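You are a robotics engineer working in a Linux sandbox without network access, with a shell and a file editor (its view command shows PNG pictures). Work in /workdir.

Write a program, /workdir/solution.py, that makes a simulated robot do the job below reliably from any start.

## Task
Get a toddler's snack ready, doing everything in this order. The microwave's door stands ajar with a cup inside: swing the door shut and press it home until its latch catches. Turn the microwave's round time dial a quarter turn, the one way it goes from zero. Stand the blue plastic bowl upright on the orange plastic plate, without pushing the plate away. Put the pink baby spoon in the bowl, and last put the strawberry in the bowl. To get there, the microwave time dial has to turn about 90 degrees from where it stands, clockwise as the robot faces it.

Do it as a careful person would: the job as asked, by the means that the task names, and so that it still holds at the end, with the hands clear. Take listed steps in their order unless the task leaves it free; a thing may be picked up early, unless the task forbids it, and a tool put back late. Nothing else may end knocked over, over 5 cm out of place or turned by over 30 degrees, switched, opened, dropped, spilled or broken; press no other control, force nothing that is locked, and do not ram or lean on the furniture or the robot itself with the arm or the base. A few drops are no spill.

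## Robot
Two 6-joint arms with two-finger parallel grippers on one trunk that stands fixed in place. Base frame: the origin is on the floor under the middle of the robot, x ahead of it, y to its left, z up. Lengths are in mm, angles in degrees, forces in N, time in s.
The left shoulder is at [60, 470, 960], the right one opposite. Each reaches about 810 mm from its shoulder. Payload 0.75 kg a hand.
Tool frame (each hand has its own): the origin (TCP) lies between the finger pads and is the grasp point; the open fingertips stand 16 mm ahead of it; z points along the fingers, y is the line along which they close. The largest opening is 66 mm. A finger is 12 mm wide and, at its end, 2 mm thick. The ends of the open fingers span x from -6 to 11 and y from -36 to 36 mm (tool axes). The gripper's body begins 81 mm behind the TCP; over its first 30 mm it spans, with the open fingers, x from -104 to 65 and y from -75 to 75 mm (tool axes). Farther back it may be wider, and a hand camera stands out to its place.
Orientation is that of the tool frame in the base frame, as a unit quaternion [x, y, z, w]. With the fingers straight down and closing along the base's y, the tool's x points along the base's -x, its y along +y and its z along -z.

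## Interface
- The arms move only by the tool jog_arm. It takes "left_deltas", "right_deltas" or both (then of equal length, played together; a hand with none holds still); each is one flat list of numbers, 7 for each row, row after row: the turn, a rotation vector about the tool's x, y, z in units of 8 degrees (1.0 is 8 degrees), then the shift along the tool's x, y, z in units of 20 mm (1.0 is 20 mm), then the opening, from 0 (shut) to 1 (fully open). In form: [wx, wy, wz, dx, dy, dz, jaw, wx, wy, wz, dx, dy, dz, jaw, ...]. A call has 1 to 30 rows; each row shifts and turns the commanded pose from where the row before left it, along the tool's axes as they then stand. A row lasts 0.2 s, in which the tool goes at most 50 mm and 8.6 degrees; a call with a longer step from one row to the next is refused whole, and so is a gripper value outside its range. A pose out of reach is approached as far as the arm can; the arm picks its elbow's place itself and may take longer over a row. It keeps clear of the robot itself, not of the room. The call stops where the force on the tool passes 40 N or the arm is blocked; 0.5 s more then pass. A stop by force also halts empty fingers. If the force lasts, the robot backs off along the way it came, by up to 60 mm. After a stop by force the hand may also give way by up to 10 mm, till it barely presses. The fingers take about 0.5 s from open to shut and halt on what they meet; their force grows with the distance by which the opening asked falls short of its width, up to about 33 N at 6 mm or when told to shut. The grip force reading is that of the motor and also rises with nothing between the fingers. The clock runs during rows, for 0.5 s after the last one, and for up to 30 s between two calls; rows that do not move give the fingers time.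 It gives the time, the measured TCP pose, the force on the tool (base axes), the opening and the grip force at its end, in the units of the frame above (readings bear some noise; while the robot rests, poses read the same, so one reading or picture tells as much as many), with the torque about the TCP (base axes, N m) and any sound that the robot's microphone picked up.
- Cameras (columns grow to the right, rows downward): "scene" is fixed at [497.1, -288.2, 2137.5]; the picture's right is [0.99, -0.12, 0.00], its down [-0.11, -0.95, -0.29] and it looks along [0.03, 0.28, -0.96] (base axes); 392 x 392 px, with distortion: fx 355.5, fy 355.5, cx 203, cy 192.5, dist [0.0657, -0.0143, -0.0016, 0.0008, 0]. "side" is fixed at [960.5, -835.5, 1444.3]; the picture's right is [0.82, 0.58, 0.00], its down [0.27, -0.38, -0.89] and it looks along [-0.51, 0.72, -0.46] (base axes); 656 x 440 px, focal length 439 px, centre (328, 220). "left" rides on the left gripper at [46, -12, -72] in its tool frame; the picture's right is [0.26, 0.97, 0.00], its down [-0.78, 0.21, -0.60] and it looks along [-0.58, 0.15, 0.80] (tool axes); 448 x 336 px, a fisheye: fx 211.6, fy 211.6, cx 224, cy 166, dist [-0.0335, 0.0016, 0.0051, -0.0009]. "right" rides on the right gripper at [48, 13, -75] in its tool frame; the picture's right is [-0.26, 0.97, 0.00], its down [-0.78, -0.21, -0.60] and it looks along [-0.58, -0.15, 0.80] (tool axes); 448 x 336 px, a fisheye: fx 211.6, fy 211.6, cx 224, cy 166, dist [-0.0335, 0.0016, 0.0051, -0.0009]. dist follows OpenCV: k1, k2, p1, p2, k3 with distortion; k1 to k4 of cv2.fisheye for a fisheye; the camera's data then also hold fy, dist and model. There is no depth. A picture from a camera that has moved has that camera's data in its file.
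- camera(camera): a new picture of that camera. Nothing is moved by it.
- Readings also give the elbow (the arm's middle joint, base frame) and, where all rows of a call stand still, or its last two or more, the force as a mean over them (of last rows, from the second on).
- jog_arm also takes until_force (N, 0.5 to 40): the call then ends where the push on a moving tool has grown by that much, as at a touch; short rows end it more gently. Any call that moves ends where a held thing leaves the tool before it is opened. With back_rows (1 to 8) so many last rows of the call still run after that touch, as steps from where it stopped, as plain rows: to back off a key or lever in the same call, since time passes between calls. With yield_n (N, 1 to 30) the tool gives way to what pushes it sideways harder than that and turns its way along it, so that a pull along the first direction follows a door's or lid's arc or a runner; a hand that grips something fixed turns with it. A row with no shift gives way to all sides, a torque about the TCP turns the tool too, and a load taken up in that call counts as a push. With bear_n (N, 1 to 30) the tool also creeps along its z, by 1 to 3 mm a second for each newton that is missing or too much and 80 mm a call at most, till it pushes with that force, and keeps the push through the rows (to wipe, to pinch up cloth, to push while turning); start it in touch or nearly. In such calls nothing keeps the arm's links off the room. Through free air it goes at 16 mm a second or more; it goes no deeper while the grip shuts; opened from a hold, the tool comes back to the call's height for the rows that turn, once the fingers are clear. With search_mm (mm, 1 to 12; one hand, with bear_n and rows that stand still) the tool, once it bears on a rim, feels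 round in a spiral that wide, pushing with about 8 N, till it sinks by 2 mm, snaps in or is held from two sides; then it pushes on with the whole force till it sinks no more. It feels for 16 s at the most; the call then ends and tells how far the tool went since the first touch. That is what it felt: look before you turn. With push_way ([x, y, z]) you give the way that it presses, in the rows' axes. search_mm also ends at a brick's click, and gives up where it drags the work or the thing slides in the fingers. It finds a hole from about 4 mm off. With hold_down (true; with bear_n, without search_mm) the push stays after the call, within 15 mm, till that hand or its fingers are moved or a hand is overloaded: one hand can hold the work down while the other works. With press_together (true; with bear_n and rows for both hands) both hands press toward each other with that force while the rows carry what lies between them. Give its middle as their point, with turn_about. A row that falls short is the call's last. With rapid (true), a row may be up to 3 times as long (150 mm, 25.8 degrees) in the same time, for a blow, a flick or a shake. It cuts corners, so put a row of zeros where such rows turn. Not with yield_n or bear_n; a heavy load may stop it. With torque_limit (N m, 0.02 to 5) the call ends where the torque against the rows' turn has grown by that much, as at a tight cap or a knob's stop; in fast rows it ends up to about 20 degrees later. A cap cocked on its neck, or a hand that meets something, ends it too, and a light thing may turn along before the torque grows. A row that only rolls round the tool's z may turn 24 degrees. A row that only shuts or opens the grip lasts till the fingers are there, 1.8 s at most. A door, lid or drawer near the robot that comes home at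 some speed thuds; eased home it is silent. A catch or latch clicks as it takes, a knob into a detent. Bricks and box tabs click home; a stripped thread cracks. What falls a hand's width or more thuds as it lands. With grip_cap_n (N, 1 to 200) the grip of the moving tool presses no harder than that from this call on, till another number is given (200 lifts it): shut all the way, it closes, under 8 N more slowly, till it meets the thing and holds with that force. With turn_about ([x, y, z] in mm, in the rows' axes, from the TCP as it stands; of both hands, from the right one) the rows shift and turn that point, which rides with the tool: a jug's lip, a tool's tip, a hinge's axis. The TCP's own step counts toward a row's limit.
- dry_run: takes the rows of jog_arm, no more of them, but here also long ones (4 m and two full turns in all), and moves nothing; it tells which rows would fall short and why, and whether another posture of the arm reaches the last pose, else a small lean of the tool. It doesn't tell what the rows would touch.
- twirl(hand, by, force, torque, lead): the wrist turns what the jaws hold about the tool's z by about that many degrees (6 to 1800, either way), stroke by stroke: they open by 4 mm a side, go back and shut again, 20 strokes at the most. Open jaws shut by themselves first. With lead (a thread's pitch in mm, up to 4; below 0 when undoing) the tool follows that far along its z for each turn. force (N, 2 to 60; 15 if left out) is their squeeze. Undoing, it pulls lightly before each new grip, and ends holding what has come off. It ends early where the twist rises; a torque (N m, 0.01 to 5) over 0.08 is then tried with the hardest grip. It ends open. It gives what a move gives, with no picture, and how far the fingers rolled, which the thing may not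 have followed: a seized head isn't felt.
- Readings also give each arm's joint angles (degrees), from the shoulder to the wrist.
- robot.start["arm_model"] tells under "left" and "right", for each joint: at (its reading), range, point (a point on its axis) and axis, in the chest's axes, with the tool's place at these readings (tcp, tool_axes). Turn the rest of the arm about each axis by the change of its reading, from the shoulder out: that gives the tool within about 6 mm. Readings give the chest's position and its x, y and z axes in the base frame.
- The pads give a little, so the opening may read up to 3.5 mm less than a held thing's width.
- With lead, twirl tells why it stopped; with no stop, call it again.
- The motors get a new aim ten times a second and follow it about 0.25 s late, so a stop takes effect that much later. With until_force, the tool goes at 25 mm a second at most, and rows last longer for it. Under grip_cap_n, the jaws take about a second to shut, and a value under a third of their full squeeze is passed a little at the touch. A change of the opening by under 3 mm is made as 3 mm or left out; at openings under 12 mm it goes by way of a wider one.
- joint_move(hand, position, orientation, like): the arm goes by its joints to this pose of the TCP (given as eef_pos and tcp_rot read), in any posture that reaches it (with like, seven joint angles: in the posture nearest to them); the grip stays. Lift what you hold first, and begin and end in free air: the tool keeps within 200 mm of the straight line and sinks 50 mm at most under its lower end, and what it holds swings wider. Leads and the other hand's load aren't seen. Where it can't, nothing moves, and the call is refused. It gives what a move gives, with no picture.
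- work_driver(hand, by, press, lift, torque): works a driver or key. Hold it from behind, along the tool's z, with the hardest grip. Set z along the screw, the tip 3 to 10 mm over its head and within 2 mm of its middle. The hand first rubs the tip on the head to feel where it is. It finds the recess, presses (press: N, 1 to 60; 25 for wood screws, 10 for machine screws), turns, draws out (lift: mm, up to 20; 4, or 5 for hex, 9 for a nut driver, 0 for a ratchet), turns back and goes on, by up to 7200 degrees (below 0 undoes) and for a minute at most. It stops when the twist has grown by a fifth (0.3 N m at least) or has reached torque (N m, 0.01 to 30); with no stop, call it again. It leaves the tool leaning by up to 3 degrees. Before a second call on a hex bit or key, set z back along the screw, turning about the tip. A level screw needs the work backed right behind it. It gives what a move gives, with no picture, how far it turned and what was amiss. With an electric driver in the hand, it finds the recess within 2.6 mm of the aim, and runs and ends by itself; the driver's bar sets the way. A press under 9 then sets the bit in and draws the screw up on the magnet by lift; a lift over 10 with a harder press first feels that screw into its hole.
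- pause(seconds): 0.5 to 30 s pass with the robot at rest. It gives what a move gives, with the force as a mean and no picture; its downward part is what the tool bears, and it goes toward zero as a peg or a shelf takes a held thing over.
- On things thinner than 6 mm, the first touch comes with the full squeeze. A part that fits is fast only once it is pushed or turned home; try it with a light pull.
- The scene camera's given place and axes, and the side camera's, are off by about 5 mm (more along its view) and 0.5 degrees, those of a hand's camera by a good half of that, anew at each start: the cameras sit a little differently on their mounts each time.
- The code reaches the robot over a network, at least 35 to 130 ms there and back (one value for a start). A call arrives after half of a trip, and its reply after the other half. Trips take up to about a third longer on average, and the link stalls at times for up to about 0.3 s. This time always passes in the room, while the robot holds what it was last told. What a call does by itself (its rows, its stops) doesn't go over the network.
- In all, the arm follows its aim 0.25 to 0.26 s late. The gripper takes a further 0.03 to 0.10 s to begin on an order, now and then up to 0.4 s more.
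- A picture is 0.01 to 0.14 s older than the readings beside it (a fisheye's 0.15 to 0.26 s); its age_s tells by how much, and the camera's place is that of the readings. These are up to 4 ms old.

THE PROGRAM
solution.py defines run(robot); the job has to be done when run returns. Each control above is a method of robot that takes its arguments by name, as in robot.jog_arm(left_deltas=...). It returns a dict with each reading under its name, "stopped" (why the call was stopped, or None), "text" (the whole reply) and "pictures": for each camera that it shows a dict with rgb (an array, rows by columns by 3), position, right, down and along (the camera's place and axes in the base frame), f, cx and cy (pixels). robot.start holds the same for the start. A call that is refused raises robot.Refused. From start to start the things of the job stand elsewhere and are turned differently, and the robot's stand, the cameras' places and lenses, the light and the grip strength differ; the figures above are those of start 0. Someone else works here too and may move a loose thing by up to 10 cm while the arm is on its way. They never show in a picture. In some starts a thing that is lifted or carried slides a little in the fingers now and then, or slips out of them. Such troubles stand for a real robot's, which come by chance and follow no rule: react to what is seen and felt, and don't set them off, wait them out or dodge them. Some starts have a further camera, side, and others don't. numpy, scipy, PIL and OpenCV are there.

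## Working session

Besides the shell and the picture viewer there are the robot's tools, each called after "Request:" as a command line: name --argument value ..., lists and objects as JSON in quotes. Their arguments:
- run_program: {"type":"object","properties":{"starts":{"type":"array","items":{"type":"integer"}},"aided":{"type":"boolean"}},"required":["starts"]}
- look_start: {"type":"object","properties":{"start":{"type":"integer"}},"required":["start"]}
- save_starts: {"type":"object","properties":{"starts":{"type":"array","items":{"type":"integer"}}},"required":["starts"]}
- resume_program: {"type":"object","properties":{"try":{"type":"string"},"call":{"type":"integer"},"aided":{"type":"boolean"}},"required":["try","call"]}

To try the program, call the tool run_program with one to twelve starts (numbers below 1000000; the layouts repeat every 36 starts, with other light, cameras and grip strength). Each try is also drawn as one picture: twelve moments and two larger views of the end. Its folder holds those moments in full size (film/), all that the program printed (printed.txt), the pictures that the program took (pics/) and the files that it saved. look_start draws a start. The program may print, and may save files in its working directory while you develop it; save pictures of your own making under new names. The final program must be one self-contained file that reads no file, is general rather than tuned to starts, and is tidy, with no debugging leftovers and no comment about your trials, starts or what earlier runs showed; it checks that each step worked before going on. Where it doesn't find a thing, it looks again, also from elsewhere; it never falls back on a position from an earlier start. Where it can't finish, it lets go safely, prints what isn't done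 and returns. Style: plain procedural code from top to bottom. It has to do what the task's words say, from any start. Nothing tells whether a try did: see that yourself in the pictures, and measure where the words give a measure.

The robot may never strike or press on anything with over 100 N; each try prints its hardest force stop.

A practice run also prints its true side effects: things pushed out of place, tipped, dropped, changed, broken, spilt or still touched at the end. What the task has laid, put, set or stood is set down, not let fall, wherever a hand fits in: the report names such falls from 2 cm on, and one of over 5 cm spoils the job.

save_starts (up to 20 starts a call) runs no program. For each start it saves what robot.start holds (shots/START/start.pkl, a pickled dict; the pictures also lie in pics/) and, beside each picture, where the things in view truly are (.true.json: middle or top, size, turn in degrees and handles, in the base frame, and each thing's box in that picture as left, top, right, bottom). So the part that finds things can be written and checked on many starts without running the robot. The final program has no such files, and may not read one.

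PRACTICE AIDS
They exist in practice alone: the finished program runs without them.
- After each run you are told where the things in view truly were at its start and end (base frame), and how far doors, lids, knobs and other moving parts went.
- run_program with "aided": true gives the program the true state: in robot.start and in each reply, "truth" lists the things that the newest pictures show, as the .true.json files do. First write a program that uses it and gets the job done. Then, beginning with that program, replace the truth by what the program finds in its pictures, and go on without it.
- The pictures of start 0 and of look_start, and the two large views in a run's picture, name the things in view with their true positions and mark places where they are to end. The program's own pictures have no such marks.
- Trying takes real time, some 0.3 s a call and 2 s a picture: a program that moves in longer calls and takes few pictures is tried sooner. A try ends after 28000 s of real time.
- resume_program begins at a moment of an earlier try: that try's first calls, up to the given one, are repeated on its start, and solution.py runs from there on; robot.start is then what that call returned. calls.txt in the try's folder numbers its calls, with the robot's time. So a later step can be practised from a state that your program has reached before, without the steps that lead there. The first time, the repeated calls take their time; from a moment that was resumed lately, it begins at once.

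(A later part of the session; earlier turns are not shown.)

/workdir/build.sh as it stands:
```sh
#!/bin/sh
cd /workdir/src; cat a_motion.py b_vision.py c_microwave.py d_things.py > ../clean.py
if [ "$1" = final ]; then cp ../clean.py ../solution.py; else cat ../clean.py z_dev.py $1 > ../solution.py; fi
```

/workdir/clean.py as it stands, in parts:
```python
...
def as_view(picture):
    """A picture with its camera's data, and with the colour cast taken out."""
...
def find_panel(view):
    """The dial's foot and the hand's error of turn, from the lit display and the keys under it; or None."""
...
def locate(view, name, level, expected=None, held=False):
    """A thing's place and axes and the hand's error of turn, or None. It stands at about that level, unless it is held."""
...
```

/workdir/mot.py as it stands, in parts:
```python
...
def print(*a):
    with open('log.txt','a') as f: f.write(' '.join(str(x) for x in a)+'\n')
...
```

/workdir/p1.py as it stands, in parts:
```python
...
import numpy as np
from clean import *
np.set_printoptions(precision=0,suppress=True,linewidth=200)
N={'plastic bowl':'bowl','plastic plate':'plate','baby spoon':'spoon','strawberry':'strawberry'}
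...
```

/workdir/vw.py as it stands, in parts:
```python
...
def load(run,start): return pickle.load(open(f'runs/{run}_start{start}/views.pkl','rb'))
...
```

```bash
cd /workdir && (python3 p1.py | sed 's/ [0-9.]*$//' > /tmp/new.txt & sed 's/from clean import/from good_020 import/' p1.py > /tmp/p1old.py; PYTHONPATH=. python3 /tmp/p1old.py | sed 's/ [0-9.]*$//' > /tmp/old.txt; wait); wc -l /tmp/new.txt; diff /tmp/old.txt /tmp/new.txt && echo same plans
cat > /tmp/eq.py <<'EOF'
import pickle, numpy as np, clean as N, good_020 as O, json, cv2, glob
worst=0;n=0
for d in ('runs/020_start188417','runs/020_start37'):
    for v,name,level,expected,held,truth,r,call in pickle.load(open(d+'/views.pkl','rb')):
        v=dict(v,rgb=v['rgb'].astype(np.float32))
        a,b=N.locate(v,name,level,expected,held),O.locate(v,name,level,expected,held)
        assert (a is None)==(b is None)
        if a: worst=max(worst,abs(a[0]-b[0]).max()); n+=1
    for f in sorted(glob.glob(d+'/pics/*_left.png'))[:4]:
        j=json.load(open(f[:-3]+'json')); j['rgb']=cv2.imread(f)[...,::-1]
        a,b=N.find_panel(N.as_view(j)),O.find_panel(O.as_view(j))
        print(a and a[0].round(1), b and b[0].round(1))
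print(n,worst)
EOF
PYTHONPATH=. python3 /tmp/eq.py; ./build.sh final; cmp clean.py solution.py && grep -n "open(\|truth\|pickle\|print" solution.py
```

```text
34 /tmp/new.txt
0a1,34
> 0  | (0) r x-52 t44/74 t49/32 d546>t44/44 d511 RELAY[560. -60.] (0) l x-52 t44/-74 t49/-62 d557>t44/-44 d548  | (0) r x8 t30/180 t30/-26 d533>t30/105 d550 RELAY[ 560. -400.] (0) r x-50 t48/0 t48/-75 d533>t48/-15 d570 RELAY[560. -50.] (18) l x-50 t48/0 t48/-27 d546>t30/-30 d547  | l x5 t52/0 t52/-15 d433>t52/-45 d549  [ 8. -9.] z22
> 1  | (0) r x-52 t44/-74 t44/1 d542>t44/16 d543  | (18) r x-50 t48/0 t48/88 d548>t30/30 d545  | l x5 t52/0 t52/-30 d477>t64/-45 d562  [-16.   0.] z28
> 2  | (0) r x-52 t44/74 t46/37 d552>t44/44 d511 RELAY[560. -60.] (0) l x-52 t44/-74 t49/-62 d557>t44/-44 d528  | (0) r x-20 t30/180 t30/59 d533>t30/105 d542 RELAY[ 560. -400.] (0) r x-50 t48/0 t48/-75 d533>t48/-15 d570 RELAY[560. -50.] (18) l x-50 t48/0 t48/-27 d546>t30/-30 d528  | l x4 t45/0 t45/-30 d453>t45/-45 d550  [ 8. -9.] z19
> 3  | (7) r x-52 t44/-74 t44/31 d444>t46/38 d546  | (12) r x-50 t48/0 t48/52 d533>t36/45 d535  | l x4 t45/0 t45/-30 d432>t45/-30 d551  [ 8. 18.] z22
> 4  | (0) r x-52 t21/0 t21/45 d470>t21/45 d539 RELAY[560. -80.] (0) l x-52 t44/-74 t53/-57 d558>t44/-44 d540  | (0) r x-50 t48/0 t48/76 d450>t48/-15 d570 RELAY[560. -50.] (18) l x-50 t48/0 t48/-27 d546>t30/-30 d539  | l x4 t45/0 t45/-30 d453>t45/-30 d552  [0. 0.] z16
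> 5  | (7) r x-52 t44/74 t44/29 d418>t46/52 d545  | (18) r x8 t48/180 t48/-50 d575>t66/30 d545  | l x3 t35/0 t35/-30 d466>t47/-45 d541  [-16.   0.] z22
> 6  | (0) r x-52 t21/0 t21/0 d532>t21/30 d542  | (24) r x8 t30/180 t30/-54 d478>t54/30 d506  | l x3 t35/0 t35/-30 d466>t35/-45 d538 RELAY[510.  20.] r x4 t45/0 t45/45 d533>t45/30 d497  [-16.   0.] z22
> 7  | (0) r x-52 t44/-74 t44/16 d371>t44/31 d536  | (24) r x8 t30/180 t30/-15 d542>t54/45 d545  | l x3 t35/0 t35/-30 d493>t47/-45 d561  [-16.   0.] z22
> 8  | (7) r x-52 t44/74 t44/44 d461>t46/67 d558  | (18) r x8 t48/180 t48/41 d473>t66/45 d555  | l x3 t35/0 t35/-15 d424>t35/-60 d548  [ 16. -18.] z19
> 9  | (0) l x-52 t44/74 t53/-33 d555>t44/-31 d508  | (0) r x8 t30/180 t30/-12 d454>t30/105 d556 RELAY[ 510. -120.] (24) l x-50 t48/0 t48/-63 d553>t24/-30 d531  | l x4 t45/0 t45/-15 d390>t45/-45 d539  [16. 18.] z22
> 10  | (7) r x-52 t44/74 t44/29 d423>t46/52 d551  | (12) r x-50 t48/0 t48/-28 d448>t36/45 d540  | l x4 t45/0 t45/-30 d432>t45/-30 d550  [ 8. 18.] z22
> 11  | (0) r x-52 t44/74 t44/44 d535>t44/44 d521 RELAY[545. -30.] (0) l x-52 t44/-74 t46/-52 d544>t44/-44 d506  | (0) r x-50 t40/0 t40/67 d437>t40/-15 d547 RELAY[510. -60.] (24) l x-50 t48/0 t48/-15 d548>t24/-30 d532  | l x4 t45/0 t45/-15 d390>t45/-45 d544  [16. 18.] z22
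> 12  | (7) r x-52 t21/0 t21/30 d444>t28/45 d525  | (24) r x8 t30/180 t30/39 d505>t54/30 d520  | l x3 t35/0 t35/-45 d522>t35/-45 d518 RELAY[510.  50.] r x4 t45/0 t45/45 d555>t45/30 d511  [-16.   0.] z22
> 13  | (7) r x-52 t44/-74 t53/18 d554>t46/23 d574  | (6) r x-50 t48/0 t48/-15 d389>t42/45 d544  | l x3 t35/0 t35/-30 d486>t47/-45 d537  [-16.   0.] z22
> 14  | (7) r x-52 t44/-74 t44/31 d452>t46/38 d550  | (18) r x8 t40/180 t40/53 d490>t58/45 d563  | l x4 t45/0 t45/-30 d432>t45/-45 d534  [  8. -18.] z22
> 15  | (0) r x-52 t21/0 t21/-15 d398>t21/30 d538  | (24) r x8 t30/180 t30/76 d503>t54/30 d502  | r x5 t52/0 t52/45 d539>t52/30 d479  [-8. -0.] z22
> 16  | (7) r x-52 t44/-74 t44/16 d485>t46/38 d547  | (18) r x8 t40/180 t40/-7 d494>t58/45 d560  | l x4 t45/0 t45/-30 d432>t45/-45 d540  [  8. -18.] z22
> 18  | (7) r x-52 t44/74 t44/29 d530>t46/52 d543  | (12) r x-50 t48/0 t48/38 d424>t36/45 d533  | l x4 t45/0 t45/-30 d432>t45/-45 d544  [-16.   0.] z22
> 19  | (0) r x-52 t21/0 t21/0 d534>t21/15 d520  | (24) r x8 t15/180 t15/-112 d546>t39/30 d523  | r x4 t45/0 t45/45 d560>t45/30 d464  [-16.   0.] z22
> 20  | (0) r x-52 t21/0 t21/15 d530>t21/45 d510  | (24) r x8 t15/180 t15/133 d505>t39/30 d512  | r x5 t52/0 t52/45 d539>t40/30 d472  [-16.   0.] z19
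> 21  | (0) r x-52 t21/0 t21/45 d536>t21/45 d539 RELAY[545. -60.] (0) l x-52 t21/0 t42/-45 d542>t21/-15 d537  | (6) r x-50 t48/0 t48/-11 d327>t42/45 d558  | l x3 t35/0 t35/-15 d424>t35/-15 d543  [16. 18.] z19
> 22  | (0) r x-52 t21/0 t35/30 d555>t21/15 d535 RELAY[525. -70.] (0) l x-52 t44/-74 t49/-62 d542>t44/-44 d547  | (0) r x-50 t40/0 t40/-50 d523>t40/-15 d547 RELAY[510. -60.] (18) l x-50 t48/0 t48/-15 d548>t30/-30 d545  | l x5 t52/0 t52/-105 d533>t52/-45 d546  [ 8. -9.] z22
> 23  | (7) r x-52 t44/-74 t44/31 d452>t46/23 d558  | (12) r x-50 t48/0 t48/-11 d438>t36/45 d550  | l x4 t45/0 t45/-30 d432>t45/-30 d554  [ 8. 18.] z22
> 24  | (7) r x-52 t44/-74 t44/16 d404>t46/23 d554  | (12) r x-50 t48/0 t48/23 d348>t36/45 d547  | l x4 t45/0 t45/-30 d432>t45/-45 d541  [-16.   0.] z22
> 25  | (7) r x-52 t21/0 t28/45 d522>t28/45 d521 RELAY[545. -40.] (0) l x-52 t44/-74 t46/-67 d547>t44/-44 d504  | (0) r x-50 t40/0 t40/-69 d494>t40/-15 d547 RELAY[510. -60.] (24) l x-50 t48/0 t48/-15 d548>t24/-30 d530  | l x4 t45/0 t45/-15 d390>t45/-45 d541  [16. 18.] z22
> 26  | (7) r x-52 t21/0 t28/15 d520>t28/45 d535  | (24) r x8 t30/180 t30/-96 d485>t54/45 d531  | l x4 t45/0 t45/-30 d432>t45/-45 d549  [  8. -18.] z22
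> 27  | (7) r x-52 t44/-74 t44/16 d533>t46/23 d554  | (18) r x8 t40/180 t40/-5 d433>t58/45 d570  | l x4 t45/0 t45/-30 d432>t45/-45 d551  [  8. -18.] z22
> 28  | (7) r x-52 t44/74 t44/29 d482>t46/52 d540  | (18) r x8 t40/180 t40/-56 d493>t58/45 d553  | l x4 t45/0 t45/-30 d432>t45/-45 d542  [-16.   0.] z22
> 29  | (0) r x-52 t21/0 t35/30 d541>t21/45 d545 RELAY[560. -70.] (0) l x-52 t44/-74 t53/-57 d551>t44/-44 d535  | (0) r x-20 t48/180 t48/56 d576>t48/105 d550 RELAY[ 560. -400.] (0) r x-50 t48/0 t48/-75 d533>t48/-15 d570 RELAY[560. -50.] (18) l x-50 t48/0 t48/-27 d546>t30/-30 d534  | l x4 t45/0 t45/-30 d453>t45/-30 d548  [0. 0.] z16
> 30  | (7) r x-52 t21/0 t21/15 d436>t28/30 d539  | (24) r x8 t30/180 t30/-19 d519>t54/30 d535  | l x3 t35/0 t35/-45 d522>t35/-45 d531 RELAY[510.  30.] r x4 t45/0 t45/45 d540>t45/30 d525  [-16.   0.] z22
> 32  | (0) l x-52 t21/0 t35/-45 d549>t21/-45 d534  | (0) r x8 t40/180 t40/26 d386>t40/105 d567 RELAY[510. -70.] (18) l x-50 t40/0 t40/-63 d543>t22/-30 d520  | l x3 t35/0 t35/-15 d424>t35/-30 d549  [16. 18.] z19
> 33  | (0) r x-52 t21/0 t21/45 d488>t21/45 d531 RELAY[525. -50.] (0) l x-52 t21/0 t35/-45 d546>t21/-30 d532  | (0) r x8 t48/180 t48/-58 d500>t48/105 d554 RELAY[510. -80.] (24) l x-50 t40/0 t40/-75 d561>t16/-30 d544  | l x3 t35/0 t35/-15 d424>t35/-30 d548  [16. 18.] z19
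> 34  | (0) r x-52 t44/74 t46/37 d549>t44/44 d517 RELAY[560. -50.] (7) l x-52 t44/-74 t49/-62 d550>t46/-52 d538  | (0) r x-50 t48/0 t48/-43 d548>t48/-15 d570 RELAY[560. -50.] (12) l x-50 t48/0 t48/-27 d546>t36/-30 d532  | l x5 t52/0 t52/-15 d433>t52/-30 d550  [0. 0.] z22
> 35  | (7) r x-52 t44/-74 t44/16 d464>t46/38 d543  | (12) r x-50 t48/0 t48/31 d354>t36/45 d534  | l x3 t35/0 t35/-30 d466>t35/-30 d553  [ 8. 18.] z19
1147:    print('Not done: ' + '; '.join(STEPS[done:]) + '.' if STEPS[done:] else 'The snack is ready.')
Traceback (most recent call last):
  File "/tmp/p1old.py", line 3, in <module>
    from good_020 import *
  File "/workdir/good_020.py", line 8, in <module>
    import cv2
ModuleNotFoundError: No module named 'cv2'
Traceback (most recent call last):
  File "/tmp/eq.py", line 1, in <module>
    import pickle, numpy as np, clean as N, good_020 as O, json, cv2, glob
  File "/workdir/clean.py", line 8, in <module>
    import cv2
ModuleNotFoundError: No module named 'cv2'
```

```bash
cd /workdir && PYTHONPATH=.:$PYTHONPATH python3 /tmp/p1old.py | sed 's/ [0-9.]*$//' > /tmp/old.txt; wc -l < /tmp/old.txt; diff -q /tmp/old.txt /tmp/new.txt && echo same plans; PYTHONPATH=.:$PYTHONPATH python3 /tmp/eq.py; python3 -c "
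import random; random.seed(5)
# one untried number for each of a spread of layouts
print([ (l, l+36*random.randint(6000,26000)) for l in range(36)])"
```

```text
34
same plans
None None
[ 756.1  248.4 1043.8] [ 756.1  248.4 1043.8]
[ 758.6  239.7 1040.2] [ 758.6  239.7 1040.2]
[ 755.5  242.3 1031.3] [ 755.5  242.3 1031.3]
None None
[ 753.   153.  1035.4] [ 753.   153.  1035.4]
[ 753.6  148.5 1033.3] [ 753.6  148.5 1033.3]
[ 752.3  151.3 1029.8] [ 752.3  151.3 1029.8]
86 0
[(0, 517320), (1, 638929), (2, 841250), (3, 250203), (4, 765256), (5, 509765), (6, 277170), (7, 401011), (8, 349532), (9, 654561), (10, 769330), (11, 506855), (12, 665148), (13, 857425), (14, 336290), (15, 893031), (16, 510136), (17, 231461), (18, 471654), (19, 697483), (20, 545708), (21, 430797), (22, 675418), (23, 404267), (24, 300876), (25, 379717), (26, 740762), (27, 365463), (28, 372016), (29, 218117), (30, 222294), (31, 463099), (32, 470192), (33, 411657), (34, 412414), (35, 557279)]
```

Request:
run_program --starts '[17,31,517320,638929,841250,509765,277170,654561,857425,675418,218117,412414]'

```text
start 17: the simulator could not run this start; take another

start 31: the simulator could not run this start; take another

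start 517320: the program ran to its end; ended at 418 s after 321 calls; force stops 0; side effects: none; picture: runs/021_start517320/film.png
truly, at the start (base frame, mm): microwave door middle [667.0, 506.0, 1067.0], turned to 30.0 degrees (shut 0.0, open 88.0); microwave time dial middle [748.0, 250.0, 1033.0], turned to 0.0 degrees (shut 0.0, open 240.0); plastic bowl middle [732.0, -220.0, 938.0], turned 7.0 degrees; plastic plate middle [623.0, 79.0, 926.0], turned -69.0 degrees; baby spoon middle [662.0, -410.0, 919.0], turned 64.0 degrees; plastic bowl top [732.0, -220.0, 920.0], turned 7.0 degrees; strawberry middle [590.0, 230.0, 931.0], turned -90.0 degrees; corner cupboard middle door middle [547.0, 929.0, 1112.0], turned to 0.0 degrees (shut 0.0, open 100.0)
truly, at the end (base frame, mm): microwave door middle [767.0, 484.0, 1067.0], turned to 0.0 degrees (shut 0.0, open 88.0); microwave time dial middle [748.0, 250.0, 1033.0], turned to 89.5 degrees (shut 0.0, open 240.0); plastic bowl middle [623.0, 79.0, 944.0], turned 47.0 degrees; plastic plate middle [623.0, 79.0, 926.0], turned -69.0 degrees; baby spoon middle [595.0, 94.0, 958.0], turned -103.0 degrees; plastic bowl top [623.0, 79.0, 926.0], turned 47.0 degrees; strawberry middle [612.0, 66.0, 942.0], turned -123.0 degrees
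truly, parts that move: microwave door turns from 0 (shut) to 88 (open) degrees: 30 at the start, 0 to 30 on the way, 0 at the end; microwave time dial turns from 0 (shut) to 240 (open) degrees: 0 at the start, 0 to 89.5 on the way, 89.5 at the end; corner cupboard middle door turns from 0 (shut) to 100 (open) degrees: 0 at the start, 0 to 0 on the way, 0 at the end; microwave 3 minute key slides from 0 (shut) to 2 (open) mm: -0 at the start, -0 to -0 on the way, -0 at the end; microwave 6 minute key slides from 0 (shut) to 2 (open) mm: -0 at the start, -0 to -0 on the way, -0 at the end; microwave 2 minute key slides from 0 (shut) to 2 (open) mm: -0 at the start, -0 to -0 on the way, -0 at the end; microwave 5 minute key slides from 0 (shut) to 2 (open) mm: -0 at the start, -0 to -0 on the way, -0 at the end; microwave 1 minute key slides from 0 (shut) to 2 (open) mm: -0 at the start, -0 to -0 on the way, -0 at the end
The snack is ready.

start 638929: the program ran to its end; ended at 299 s after 217 calls; force stops 0; side effects: strawberry was let fall 2 cm into its place; picture: runs/021_start638929/film.png
truly, at the start (base frame, mm): microwave door middle [667.0, 406.0, 1067.0], turned to 30.0 degrees (shut 0.0, open 88.0); microwave time dial middle [748.0, 150.0, 1033.0], turned to 0.0 degrees (shut 0.0, open 240.0); plastic bowl middle [711.0, -254.0, 938.0], turned 0.0 degrees; plastic plate middle [606.0, -62.0, 926.0], turned -2.0 degrees; baby spoon middle [590.0, -328.0, 919.0], turned 10.0 degrees; plastic bowl top [711.0, -254.0, 920.0], turned 0.0 degrees; strawberry middle [590.0, 130.0, 931.0], turned -90.0 degrees
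truly, at the end (base frame, mm): microwave door middle [767.0, 384.0, 1067.0], turned to 0.0 degrees (shut 0.0, open 88.0); microwave time dial middle [748.0, 150.0, 1033.0], turned to 96.0 degrees (shut 0.0, open 240.0); plastic bowl middle [607.0, -57.0, 944.0], turned 1.0 degrees; plastic plate middle [606.0, -62.0, 926.0], turned -2.0 degrees; baby spoon middle [582.0, -71.0, 957.0], turned -61.0 degrees; plastic bowl top [607.0, -57.0, 926.0], turned 1.0 degrees; strawberry middle [582.0, -40.0, 943.0], turned -128.0 degrees; corner cupboard middle door middle [547.0, 829.0, 1112.0], turned to 0.0 degrees (shut 0.0, open 100.0)
truly, parts that move: microwave door turns from 0 (shut) to 88 (open) degrees: 30 at the start, 0 to 30 on the way, 0 at the end; microwave time dial turns from 0 (shut) to 240 (open) degrees: 0 at the start, 0 to 99.1 on the way, 96 at the end; microwave 2 minute key slides from 0 (shut) to 2 (open) mm: -0 at the start, -0 to -0 on the way, -0 at the end; microwave 3 minute key slides from 0 (shut) to 2 (open) mm: -0 at the start, -0 to -0 on the way, -0 at the end; microwave 1 minute key slides from 0 (shut) to 2 (open) mm: -0 at the start, -0 to -0 on the way, -0 at the end; microwave 5 minute key slides from 0 (shut) to 2 (open) mm: -0 at the start, -0 to -0 on the way, -0 at the end; microwave 6 minute key slides from 0 (shut) to 2 (open) mm: -0 at the start, -0 to -0 on the way, -0 at the end; microwave 4 minute key slides from 0 (shut) to 2 (open) mm: -0 at the start, -0 to -0 on the way, -0 at the end
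The snack is ready.

start 841250: the program ran to its end; ended at 456 s after 348 calls; force stops 5, the hardest at 40 N; side effects: none; picture: runs/021_start841250/film.png
truly, at the start (base frame, mm): microwave door middle [667.0, 506.0, 1067.0], turned to 30.0 degrees (shut 0.0, open 88.0); microwave time dial middle [748.0, 250.0, 1033.0], turned to 0.0 degrees (shut 0.0, open 240.0); plastic bowl middle [682.0, -135.0, 938.0], turned -75.0 degrees; plastic plate middle [607.0, 92.0, 926.0], turned 169.0 degrees; baby spoon middle [607.0, -304.0, 919.0], turned 149.0 degrees; plastic bowl top [682.0, -135.0, 920.0], turned -75.0 degrees; strawberry middle [590.0, 230.0, 931.0], turned -90.0 degrees; corner cupboard middle door middle [547.0, 929.0, 1112.0], turned to 0.0 degrees (shut 0.0, open 100.0)
truly, at the end (base frame, mm): microwave door middle [767.0, 484.0, 1067.0], turned to 0.0 degrees (shut 0.0, open 88.0); microwave time dial middle [748.0, 250.0, 1033.0], turned to 89.3 degrees (shut 0.0, open 240.0); plastic bowl middle [606.0, 100.0, 944.0], turned -6.0 degrees; plastic plate middle [607.0, 92.0, 926.0], turned 169.0 degrees; baby spoon middle [575.0, 110.0, 958.0], turned -97.0 degrees; plastic bowl top [606.0, 100.0, 926.0], turned -6.0 degrees; strawberry middle [601.0, 86.0, 942.0], turned -111.0 degrees
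truly, parts that move: microwave door turns from 0 (shut) to 88 (open) degrees: 30 at the start, 0 to 30 on the way, 0 at the end; microwave time dial turns from 0 (shut) to 240 (open) degrees: 0 at the start, 0 to 89.3 on the way, 89.3 at the end; corner cupboard middle door turns from 0 (shut) to 100 (open) degrees: 0 at the start, 0 to 0 on the way, 0 at the end; microwave 3 minute key slides from 0 (shut) to 2 (open) mm: -0 at the start, -0 to -0 on the way, -0 at the end; microwave 6 minute key slides from 0 (shut) to 2 (open) mm: -0 at the start, -0 to -0 on the way, -0 at the end; microwave 2 minute key slides from 0 (shut) to 2 (open) mm: -0 at the start, -0 to -0 on the way, -0 at the end; microwave 5 minute key slides from 0 (shut) to 2 (open) mm: -0 at the start, -0 to -0 on the way, -0 at the end; microwave 1 minute key slides from 0 (shut) to 2 (open) mm: -0 at the start, -0 to -0 on the way, -0 at the end
The snack is ready.

start 509765: the program ran to its end; ended at 304 s after 219 calls; force stops 6, the hardest at 40 N; side effects: none; picture: runs/021_start509765/film.png
truly, at the start (base frame, mm): microwave door middle [617.0, 456.0, 1067.0], turned to 30.0 degrees (shut 0.0, open 88.0); microwave time dial middle [698.0, 200.0, 1033.0], turned to 0.0 degrees (shut 0.0, open 240.0); plastic bowl middle [549.0, -226.0, 938.0], turned 12.0 degrees; plastic plate middle [568.0, 9.0, 926.0], turned 30.0 degrees; baby spoon middle [682.0, -369.0, 919.0], turned 28.0 degrees; plastic bowl top [549.0, -226.0, 920.0], turned 12.0 degrees; strawberry middle [540.0, 180.0, 931.0], turned -90.0 degrees; corner cupboard middle door middle [497.0, 879.0, 1112.0], turned to 0.0 degrees (shut 0.0, open 100.0)
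truly, at the end (base frame, mm): microwave door middle [717.0, 434.0, 1067.0], turned to 0.0 degrees (shut 0.0, open 88.0); microwave time dial middle [698.0, 200.0, 1033.0], turned to 92.3 degrees (shut 0.0, open 240.0); plastic bowl middle [560.0, 12.0, 944.0], turned 49.0 degrees; plastic plate middle [568.0, 9.0, 926.0], turned 30.0 degrees; baby spoon middle [597.0, 13.0, 960.0], turned 109.0 degrees; plastic bowl top [560.0, 12.0, 926.0], turned 49.0 degrees; strawberry middle [547.0, 21.0, 942.0], turned -102.0 degrees
truly, parts that move: microwave door turns from 0 (shut) to 88 (open) degrees: 30 at the start, 0 to 30 on the way, 0 at the end; microwave time dial turns from 0 (shut) to 240 (open) degrees: 0 at the start, 0 to 92.3 on the way, 92.3 at the end; corner cupboard middle door turns from 0 (shut) to 100 (open) degrees: 0 at the start, 0 to 0 on the way, 0 at the end; microwave 3 minute key slides from 0 (shut) to 2 (open) mm: -0 at the start, -0 to -0 on the way, -0 at the end; microwave 2 minute key slides from 0 (shut) to 2 (open) mm: -0 at the start, -0 to -0 on the way, -0 at the end; microwave 6 minute key slides from 0 (shut) to 2 (open) mm: -0 at the start, -0 to -0 on the way, -0 at the end; microwave 5 minute key slides from 0 (shut) to 2 (open) mm: -0 at the start, -0 to -0 on the way, -0 at the end; microwave 1 minute key slides from 0 (shut) to 2 (open) mm: -0 at the start, -0 to -0 on the way, -0 at the end
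The snack is ready.

start 277170: the program ran to its end; ended at 330 s after 239 calls; force stops 0; side effects: none; picture: runs/021_start277170/film.png
truly, at the start (base frame, mm): microwave door middle [617.0, 456.0, 1067.0], turned to 30.0 degrees (shut 0.0, open 88.0); microwave time dial middle [698.0, 200.0, 1033.0], turned to 0.0 degrees (shut 0.0, open 240.0); plastic bowl middle [661.0, -313.0, 938.0], turned 82.0 degrees; plastic plate middle [583.0, -118.0, 926.0], turned -104.0 degrees; baby spoon middle [527.0, -347.0, 919.0], turned 36.0 degrees; plastic bowl top [661.0, -313.0, 920.0], turned 82.0 degrees; strawberry middle [540.0, 180.0, 931.0], turned -90.0 degrees; corner cupboard middle door middle [497.0, 879.0, 1112.0], turned to 0.0 degrees (shut 0.0, open 100.0)
truly, at the end (base frame, mm): microwave door middle [717.0, 434.0, 1067.0], turned to 0.0 degrees (shut 0.0, open 88.0); microwave time dial middle [698.0, 200.0, 1033.0], turned to 89.6 degrees (shut 0.0, open 240.0); plastic bowl middle [586.0, -116.0, 944.0], turned 111.0 degrees; plastic plate middle [584.0, -118.0, 926.0], turned -104.0 degrees; baby spoon middle [614.0, -98.0, 959.0], turned 120.0 degrees; plastic bowl top [586.0, -116.0, 926.0], turned 111.0 degrees; strawberry middle [559.0, -132.0, 946.0], turned -94.0 degrees
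truly, parts that move: microwave door turns from 0 (shut) to 88 (open) degrees: 30 at the start, 0 to 30 on the way, 0 at the end; microwave time dial turns from 0 (shut) to 240 (open) degrees: 0 at the start, 0 to 89.6 on the way, 89.6 at the end; corner cupboard middle door turns from 0 (shut) to 100 (open) degrees: 0 at the start, 0 to 0 on the way, 0 at the end; microwave start key slides from 0 (shut) to 2 (open) mm: -0 at the start, -0 to -0 on the way, -0 at the end; microwave 3 minute key slides from 0 (shut) to 2 (open) mm: -0 at the start, -0 to -0 on the way, -0 at the end; microwave 2 minute key slides from 0 (shut) to 2 (open) mm: -0 at the start, -0 to -0 on the way, -0 at the end; microwave 6 minute key slides from 0 (shut) to 2 (open) mm: -0 at the start, -0 to -0 on the way, -0 at the end; microwave 5 minute key slides from 0 (shut) to 2 (open) mm: -0 at the start, -0 to -0 on the way, -0 at the end
The snack is ready.

start 654561: the program ran to its end; ended at 317 s after 241 calls; force stops 0; side effects: none; picture: runs/021_start654561/film.png
truly, at the start (base frame, mm): microwave door middle [617.0, 556.0, 1067.0], turned to 30.0 degrees (shut 0.0, open 88.0); microwave time dial middle [698.0, 300.0, 1033.0], turned to 0.0 degrees (shut 0.0, open 240.0); plastic bowl middle [554.0, -83.0, 938.0], turned 90.0 degrees; plastic plate middle [580.0, 96.0, 926.0], turned -90.0 degrees; baby spoon middle [565.0, -323.0, 919.0], turned 78.0 degrees; plastic bowl top [554.0, -83.0, 920.0], turned 90.0 degrees; strawberry middle [540.0, 280.0, 931.0], turned -90.0 degrees; corner cupboard middle door middle [497.0, 979.0, 1112.0], turned to 0.0 degrees (shut 0.0, open 100.0)
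truly, at the end (base frame, mm): microwave door middle [717.0, 534.0, 1067.0], turned to 0.0 degrees (shut 0.0, open 88.0); microwave time dial middle [698.0, 300.0, 1033.0], turned to 89.0 degrees (shut 0.0, open 240.0); plastic bowl middle [582.0, 103.0, 944.0], turned 78.0 degrees; plastic plate middle [580.0, 96.0, 926.0], turned -90.0 degrees; baby spoon middle [549.0, 112.0, 959.0], turned -121.0 degrees; plastic bowl top [582.0, 103.0, 926.0], turned 78.0 degrees; strawberry middle [603.0, 106.0, 942.0], turned -112.0 degrees
truly, parts that move: microwave door turns from 0 (shut) to 88 (open) degrees: 30 at the start, 0 to 30 on the way, 0 at the end; microwave time dial turns from 0 (shut) to 240 (open) degrees: 0 at the start, 0 to 89 on the way, 89 at the end; corner cupboard middle door turns from 0 (shut) to 100 (open) degrees: 0 at the start, 0 to 0 on the way, 0 at the end; microwave 3 minute key slides from 0 (shut) to 2 (open) mm: -0 at the start, -0 to -0 on the way, -0 at the end; microwave 6 minute key slides from 0 (shut) to 2 (open) mm: -0 at the start, -0 to -0 on the way, -0 at the end; microwave 2 minute key slides from 0 (shut) to 2 (open) mm: -0 at the start, -0 to -0 on the way, -0 at the end; microwave 5 minute key slides from 0 (shut) to 2 (open) mm: -0 at the start, -0 to -0 on the way, -0 at the end; microwave 1 minute key slides from 0 (shut) to 2 (open) mm: -0 at the start, -0 to -0 on the way, -0 at the end
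The snack is ready.

start 857425: the program ran to its end; ended at 259 s after 189 calls; force stops 0; side effects: none; picture: runs/021_start857425/film.png
truly, at the start (base frame, mm): microwave door middle [667.0, 506.0, 1067.0], turned to 30.0 degrees (shut 0.0, open 88.0); microwave time dial middle [748.0, 250.0, 1033.0], turned to 0.0 degrees (shut 0.0, open 240.0); plastic bowl middle [728.0, -158.0, 938.0], turned 123.0 degrees; plastic plate middle [590.0, 50.0, 926.0], turned -80.0 degrees; baby spoon middle [583.0, -333.0, 919.0], turned -105.0 degrees; plastic bowl top [728.0, -158.0, 920.0], turned 123.0 degrees; strawberry middle [590.0, 230.0, 931.0], turned -90.0 degrees; corner cupboard middle door middle [547.0, 929.0, 1112.0], turned to 0.0 degrees (shut 0.0, open 100.0)
truly, at the end (base frame, mm): microwave door middle [767.0, 484.0, 1067.0], turned to 0.0 degrees (shut 0.0, open 88.0); microwave time dial middle [748.0, 250.0, 1033.0], turned to 92.0 degrees (shut 0.0, open 240.0); plastic bowl middle [582.0, 42.0, 944.0], turned 134.0 degrees; plastic plate middle [590.0, 50.0, 926.0], turned -80.0 degrees; baby spoon middle [563.0, 20.0, 958.0], turned -49.0 degrees; plastic bowl top [582.0, 42.0, 926.0], turned 134.0 degrees; strawberry middle [569.0, 57.0, 942.0], turned -101.0 degrees
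truly, parts that move: microwave door turns from 0 (shut) to 88 (open) degrees: 30 at the start, 0 to 30 on the way, 0 at the end; microwave time dial turns from 0 (shut) to 240 (open) degrees: 0 at the start, 0 to 92 on the way, 92 at the end; corner cupboard middle door turns from 0 (shut) to 100 (open) degrees: 0 at the start, 0 to 0 on the way, 0 at the end; microwave 3 minute key slides from 0 (shut) to 2 (open) mm: -0 at the start, -0 to -0 on the way, -0 at the end; microwave 6 minute key slides from 0 (shut) to 2 (open) mm: -0 at the start, -0 to -0 on the way, -0 at the end; microwave 2 minute key slides from 0 (shut) to 2 (open) mm: -0 at the start, -0 to -0 on the way, -0 at the end; microwave 5 minute key slides from 0 (shut) to 2 (open) mm: -0 at the start, -0 to -0 on the way, -0 at the end; microwave 1 minute key slides from 0 (shut) to 2 (open) mm: -0 at the start, -0 to -0 on the way, -0 at the end
The snack is ready.

start 675418: the program ran to its end; ended at 400 s after 282 calls; force stops 0; side effects: none; picture: runs/021_start675418/film.png
truly, at the start (base frame, mm): microwave door middle [617.0, 556.0, 1067.0], turned to 30.0 degrees (shut 0.0, open 88.0); microwave time dial middle [698.0, 300.0, 1033.0], turned to 0.0 degrees (shut 0.0, open 240.0); plastic bowl middle [686.0, -141.0, 938.0], turned 30.0 degrees; plastic plate middle [609.0, 64.0, 926.0], turned -178.0 degrees; baby spoon middle [620.0, -360.0, 919.0], turned -140.0 degrees; plastic bowl top [686.0, -141.0, 920.0], turned 30.0 degrees; strawberry middle [540.0, 280.0, 931.0], turned -90.0 degrees; corner cupboard middle door middle [497.0, 979.0, 1112.0], turned to 0.0 degrees (shut 0.0, open 100.0)
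truly, at the end (base frame, mm): microwave door middle [717.0, 534.0, 1067.0], turned to 0.0 degrees (shut 0.0, open 88.0); microwave time dial middle [698.0, 300.0, 1033.0], turned to 89.5 degrees (shut 0.0, open 240.0); plastic bowl middle [606.0, 62.0, 944.0], turned 40.0 degrees; plastic plate middle [610.0, 66.0, 926.0], turned -179.0 degrees; baby spoon middle [580.0, 78.0, 959.0], turned -117.0 degrees; plastic bowl top [606.0, 62.0, 926.0], turned 40.0 degrees; strawberry middle [615.0, 36.0, 942.0], turned -166.0 degrees
truly, parts that move: microwave door turns from 0 (shut) to 88 (open) degrees: 30 at the start, 0 to 30 on the way, 0 at the end; microwave time dial turns from 0 (shut) to 240 (open) degrees: 0 at the start, 0 to 89.5 on the way, 89.5 at the end; corner cupboard middle door turns from 0 (shut) to 100 (open) degrees: 0 at the start, 0 to 0 on the way, 0 at the end; microwave 3 minute key slides from 0 (shut) to 2 (open) mm: -0 at the start, -0 to -0 on the way, -0 at the end; microwave 6 minute key slides from 0 (shut) to 2 (open) mm: -0 at the start, -0 to -0 on the way, -0 at the end; microwave 2 minute key slides from 0 (shut) to 2 (open) mm: -0 at the start, -0 to -0 on the way, -0 at the end; microwave 5 minute key slides from 0 (shut) to 2 (open) mm: -0 at the start, -0 to -0 on the way, -0 at the end; microwave 1 minute key slides from 0 (shut) to 2 (open) mm: -0 at the start, -0 to -0 on the way, -0 at the end
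The snack is ready.

start 218117: the program ran to its end; ended at 536 s after 389 calls; force stops 0; side effects: none; picture: runs/021_start218117/film.png
truly, at the start (base frame, mm): microwave door middle [667.0, 506.0, 1067.0], turned to 30.0 degrees (shut 0.0, open 88.0); microwave time dial middle [748.0, 250.0, 1033.0], turned to 0.0 degrees (shut 0.0, open 240.0); plastic bowl middle [653.0, -112.0, 938.0], turned -2.0 degrees; plastic plate middle [607.0, 80.0, 926.0], turned -65.0 degrees; baby spoon middle [715.0, -348.0, 919.0], turned -178.0 degrees; plastic bowl top [653.0, -112.0, 920.0], turned -2.0 degrees; strawberry middle [590.0, 230.0, 931.0], turned -90.0 degrees; corner cupboard middle door middle [547.0, 929.0, 1112.0], turned to 0.0 degrees (shut 0.0, open 100.0)
truly, at the end (base frame, mm): microwave door middle [767.0, 484.0, 1067.0], turned to 0.0 degrees (shut 0.0, open 88.0); microwave time dial middle [748.0, 250.0, 1033.0], turned to 89.8 degrees (shut 0.0, open 240.0); plastic bowl middle [606.0, 88.0, 944.0], turned 25.0 degrees; plastic plate middle [607.0, 80.0, 926.0], turned -66.0 degrees; baby spoon middle [581.0, 107.0, 959.0], turned -127.0 degrees; plastic bowl top [606.0, 88.0, 926.0], turned 25.0 degrees; strawberry middle [631.0, 85.0, 944.0], turned -111.0 degrees
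truly, parts that move: microwave door turns from 0 (shut) to 88 (open) degrees: 30 at the start, 0 to 30 on the way, 0 at the end; microwave time dial turns from 0 (shut) to 240 (open) degrees: 0 at the start, 0 to 89.8 on the way, 89.8 at the end; corner cupboard middle door turns from 0 (shut) to 100 (open) degrees: 0 at the start, 0 to 0 on the way, 0 at the end; microwave 3 minute key slides from 0 (shut) to 2 (open) mm: -0 at the start, -0 to -0 on the way, -0 at the end; microwave 6 minute key slides from 0 (shut) to 2 (open) mm: -0 at the start, -0 to -0 on the way, -0 at the end; microwave 5 minute key slides from 0 (shut) to 2 (open) mm: -0 at the start, -0 to -0 on the way, -0 at the end; microwave 4 minute key slides from 0 (shut) to 2 (open) mm: -0 at the start, -0 to -0 on the way, -0 at the end; microwave start key slides from 0 (shut) to 2 (open) mm: -0 at the start, -0 to -0 on the way, -0 at the end
The snack is ready.

start 412414: the program ran to its end; ended at 359 s after 280 calls; force stops 0; side effects: baby spoon was let fall 3 cm into its place; picture: runs/021_start412414/film.png
truly, at the start (base frame, mm): microwave door middle [667.0, 506.0, 1067.0], turned to 30.0 degrees (shut 0.0, open 88.0); microwave time dial middle [748.0, 250.0, 1033.0], turned to 0.0 degrees (shut 0.0, open 240.0); plastic bowl middle [672.0, -123.0, 938.0], turned -80.0 degrees; plastic plate middle [635.0, 83.0, 926.0], turned -6.0 degrees; baby spoon middle [668.0, -328.0, 919.0], turned -133.0 degrees; plastic bowl top [672.0, -123.0, 920.0], turned -80.0 degrees; strawberry middle [590.0, 230.0, 931.0], turned -90.0 degrees; corner cupboard middle door middle [547.0, 929.0, 1112.0], turned to 0.0 degrees (shut 0.0, open 100.0)
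truly, at the end (base frame, mm): microwave door middle [767.0, 484.0, 1067.0], turned to 0.0 degrees (shut 0.0, open 88.0); microwave time dial middle [748.0, 250.0, 1033.0], turned to 89.1 degrees (shut 0.0, open 240.0); plastic bowl middle [636.0, 82.0, 944.0], turned -65.0 degrees; plastic plate middle [636.0, 83.0, 926.0], turned -6.0 degrees; baby spoon middle [604.0, 94.0, 959.0], turned -127.0 degrees; plastic bowl top [636.0, 82.0, 926.0], turned -65.0 degrees; strawberry middle [663.0, 75.0, 943.0], turned -79.0 degrees
truly, parts that move: microwave door turns from 0 (shut) to 88 (open) degrees: 30 at the start, 0 to 30 on the way, 0 at the end; microwave time dial turns from 0 (shut) to 240 (open) degrees: 0 at the start, 0 to 89.1 on the way, 89.1 at the end; corner cupboard middle door turns from 0 (shut) to 100 (open) degrees: 0 at the start, 0 to 0 on the way, 0 at the end; microwave 3 minute key slides from 0 (shut) to 2 (open) mm: -0 at the start, -0 to -0 on the way, -0 at the end; microwave 6 minute key slides from 0 (shut) to 2 (open) mm: -0 at the start, -0 to -0 on the way, -0 at the end; microwave 2 minute key slides from 0 (shut) to 2 (open) mm: -0 at the start, -0 to -0 on the way, -0 at the end; microwave 5 minute key slides from 0 (shut) to 2 (open) mm: -0 at the start, -0 to -0 on the way, -0 at the end; microwave 1 minute key slides from 0 (shut) to 2 (open) mm: -0 at the start, -0 to -0 on the way, -0 at the end
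The snack is ready.
```

```bash
cd /workdir; cmp clean.py solution.py && echo final-in-place; ls runs/021_start412414 runs/021_start412414/pics | head -100 | tr '\n' ' '; echo; grep -n -i "thud\|left the tool\|stopped" runs/021_*/calls.txt | cut -c1-200 | head -30; sed -n 1,5p runs/021_start412414/calls.txt | cut -c1-300
```

```text
final-in-place
runs/021_start412414: calls.txt film film.png pics printed.txt solution.py  runs/021_start412414/pics: 000_left.json 000_left.png 000_right.json 000_right.png 000_scene.json 000_scene.png 000_side.json 000_side.png 002_left.json 002_left.png 005_left.json 005_left.png 027_left.json 027_left.png 029_left.json 029_left.png 060_left.json 060_left.png 062_scene.json 062_scene.png 063_scene.json 063_scene.png 066_right.json 066_right.png 068_right.json 068_right.png 070_right.json 070_right.png 090_right.json 090_right.png 112_scene.json 112_scene.png 113_scene.json 113_scene.png 117_left.json 117_left.png 119_left.json 119_left.png 121_left.json 121_left.png 143_left.json 143_left.png 146_left.json 146_left.png 167_scene.json 167_scene.png 168_scene.json 168_scene.png 169_scene.json 169_scene.png 172_right.json 172_right.png 175_right.json 175_right.png 177_right.json 177_right.png 197_right.json 197_right.png 220_scene.json 220_scene.png 221_scene.json 221_scene.png 222_scene.json 222_scene.png 225_left.json 225_left.png 228_left.json 228_left.png 230_left.json 230_left.png 251_left.json 251_left.png 254_left.json 254_left.png 269_scene.json 269_scene.png 270_scene.json 270_scene.png 271_scene.json 271_scene.png 274_left.json 274_left.png 276_left.json 276_left.png 278_left.json 278_left.png 294_left.json 294_left.png 297_left.json 297_left.png 315_scene.json 
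1 4.4 s jog_arm
2 4.5 s camera
3 9.0 s jog_arm
4 9.0 s camera
5 12.9 s jog_arm
```

View /workdir/runs/021_start412414/film.png

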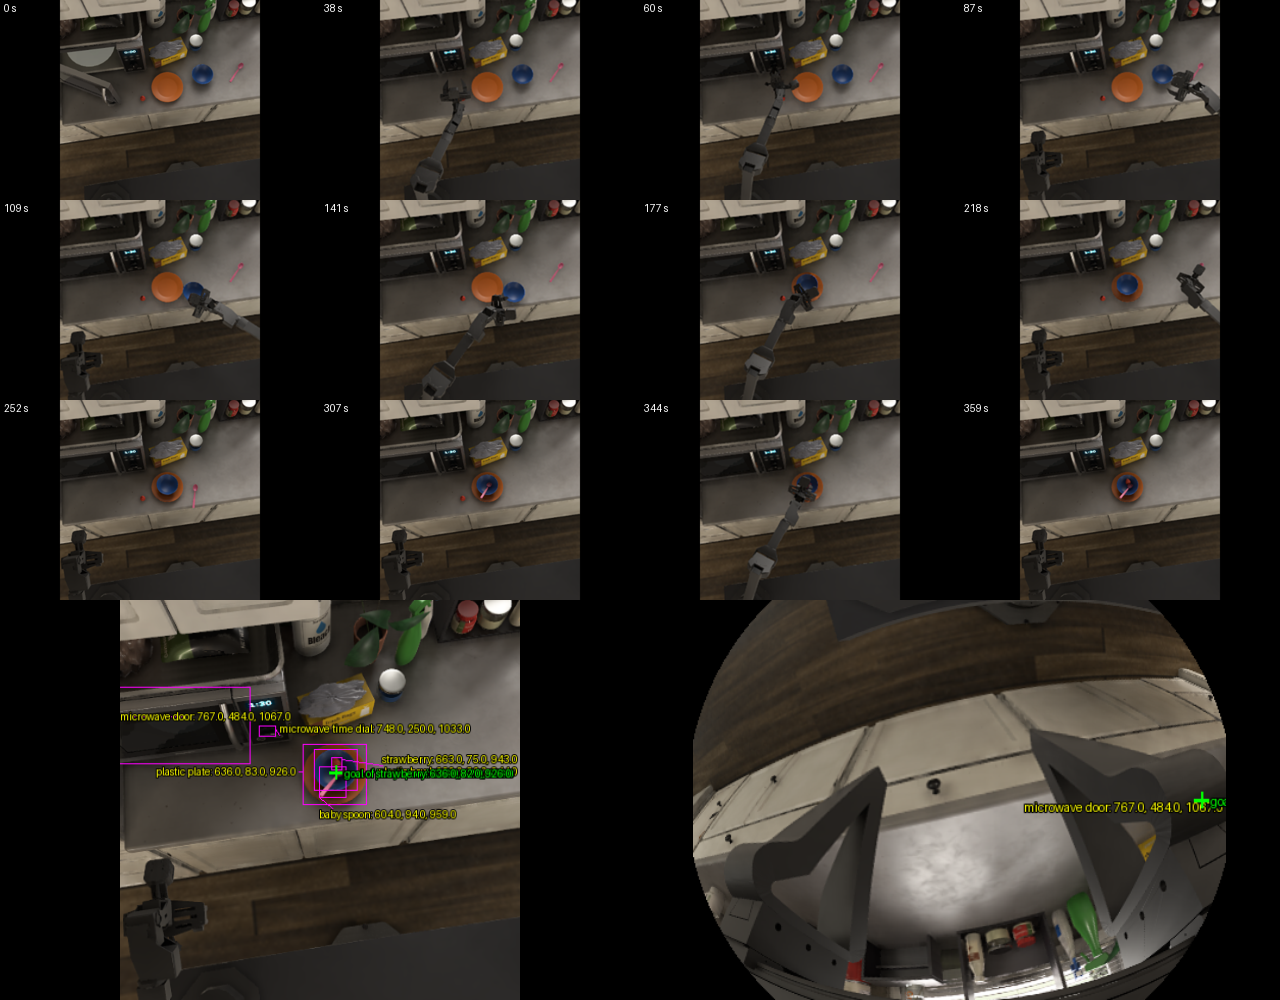

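```bash
cd /workdir && ls runs/021_start638929/pics | grep png | tail -12 | tr '\n' ' '; python3 - <<'EOF'
import cv2, numpy as np, glob
a=['runs/021_start412414/pics/%s_left.png'%n for n in ('230','251','254')]
b=sorted(glob.glob('runs/021_start638929/pics/*_left.png'))[-3:]
print(b)
im=np.vstack([np.hstack([cv2.imread(f) for f in r]) for r in (a,b)])
cv2.imwrite('pics/falls.png',im)
EOF
cat runs/021_start412414/pics/254_left.json; sed -n 205,240p runs/021_start412414/calls.txt
```

```text
181_right.png 184_right.png 200_scene.png 201_scene.png 202_scene.png 205_left.png 208_left.png 210_left.png 228_left.png 232_left.png 249_scene.png 250_scene.png ['runs/021_start638929/pics/210_left.png', 'runs/021_start638929/pics/228_left.png', 'runs/021_start638929/pics/232_left.png']
{"position": [469.5, 162.5, 1073.5], "right": [0.2631, 0.9552, -0.1359], "down": [0.3535, 0.0356, 0.9347], "along": [0.8977, -0.294, -0.3283], "f": 211.6, "cx": 224.0, "cy": 166.0, "fy": 211.6, "dist": [-0.0335, 0.0016, 0.0051, -0.0009], "model": "fisheye", "age_s": 0.242}205 270.3 s jog_arm
206 271.2 s jog_arm
207 272.2 s jog_arm
208 273.0 s jog_arm
209 275.0 s jog_arm
210 276.6 s jog_arm
211 277.8 s jog_arm
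212 279.3 s jog_arm
213 280.6 s jog_arm
214 282.0 s jog_arm
215 283.4 s jog_arm
216 284.3 s jog_arm
217 285.3 s jog_arm
218 285.3 s camera
219 286.6 s jog_arm
220 287.5 s jog_arm
221 287.6 s camera
222 289.3 s jog_arm
223 290.2 s jog_arm
224 291.4 s jog_arm
225 292.6 s jog_arm
226 293.7 s jog_arm
227 295.9 s jog_arm
228 297.1 s jog_arm
229 298.2 s jog_arm
230 299.4 s jog_arm
231 300.5 s jog_arm
232 301.7 s jog_arm
233 303.1 s jog_arm
234 306.6 s jog_arm
235 306.7 s camera
236 306.9 s camera
237 307.0 s camera
238 310.5 s jog_arm
239 311.4 s jog_arm
240 311.5 s camera
```

View /workdir/pics/falls.png

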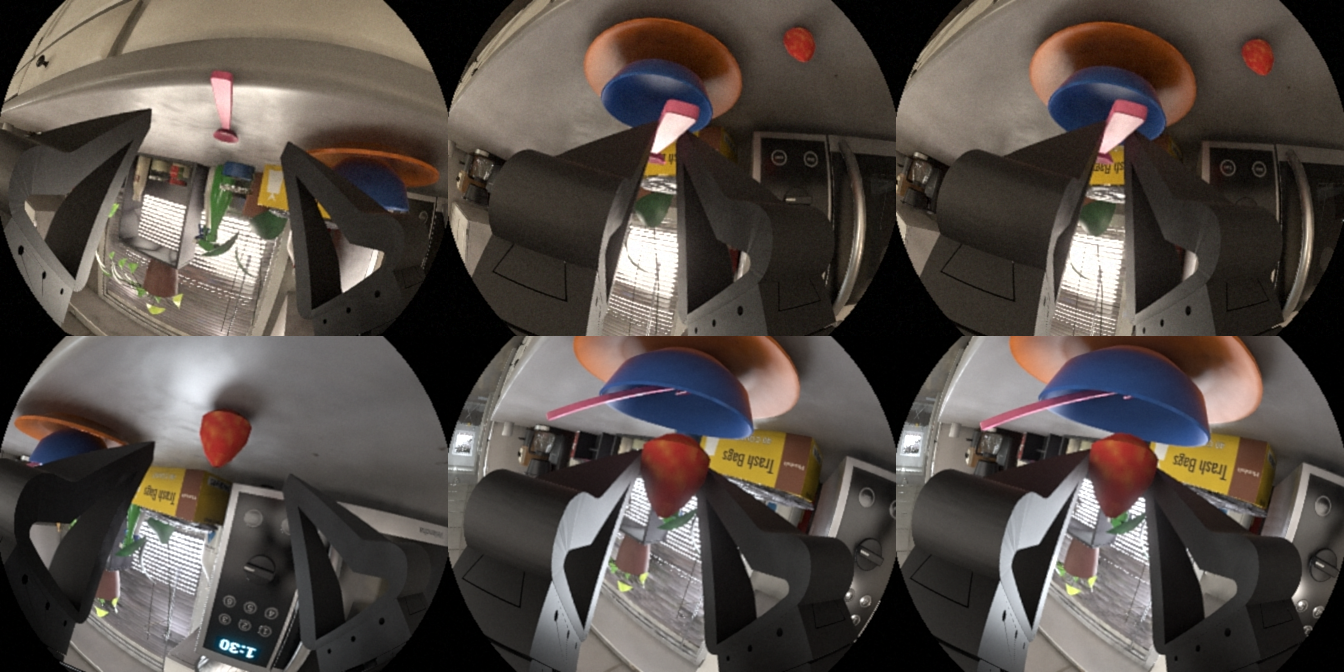

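```bash
cd /workdir && cp clean.py good_021.py && ./build.sh && echo dev
```

```text
dev
```

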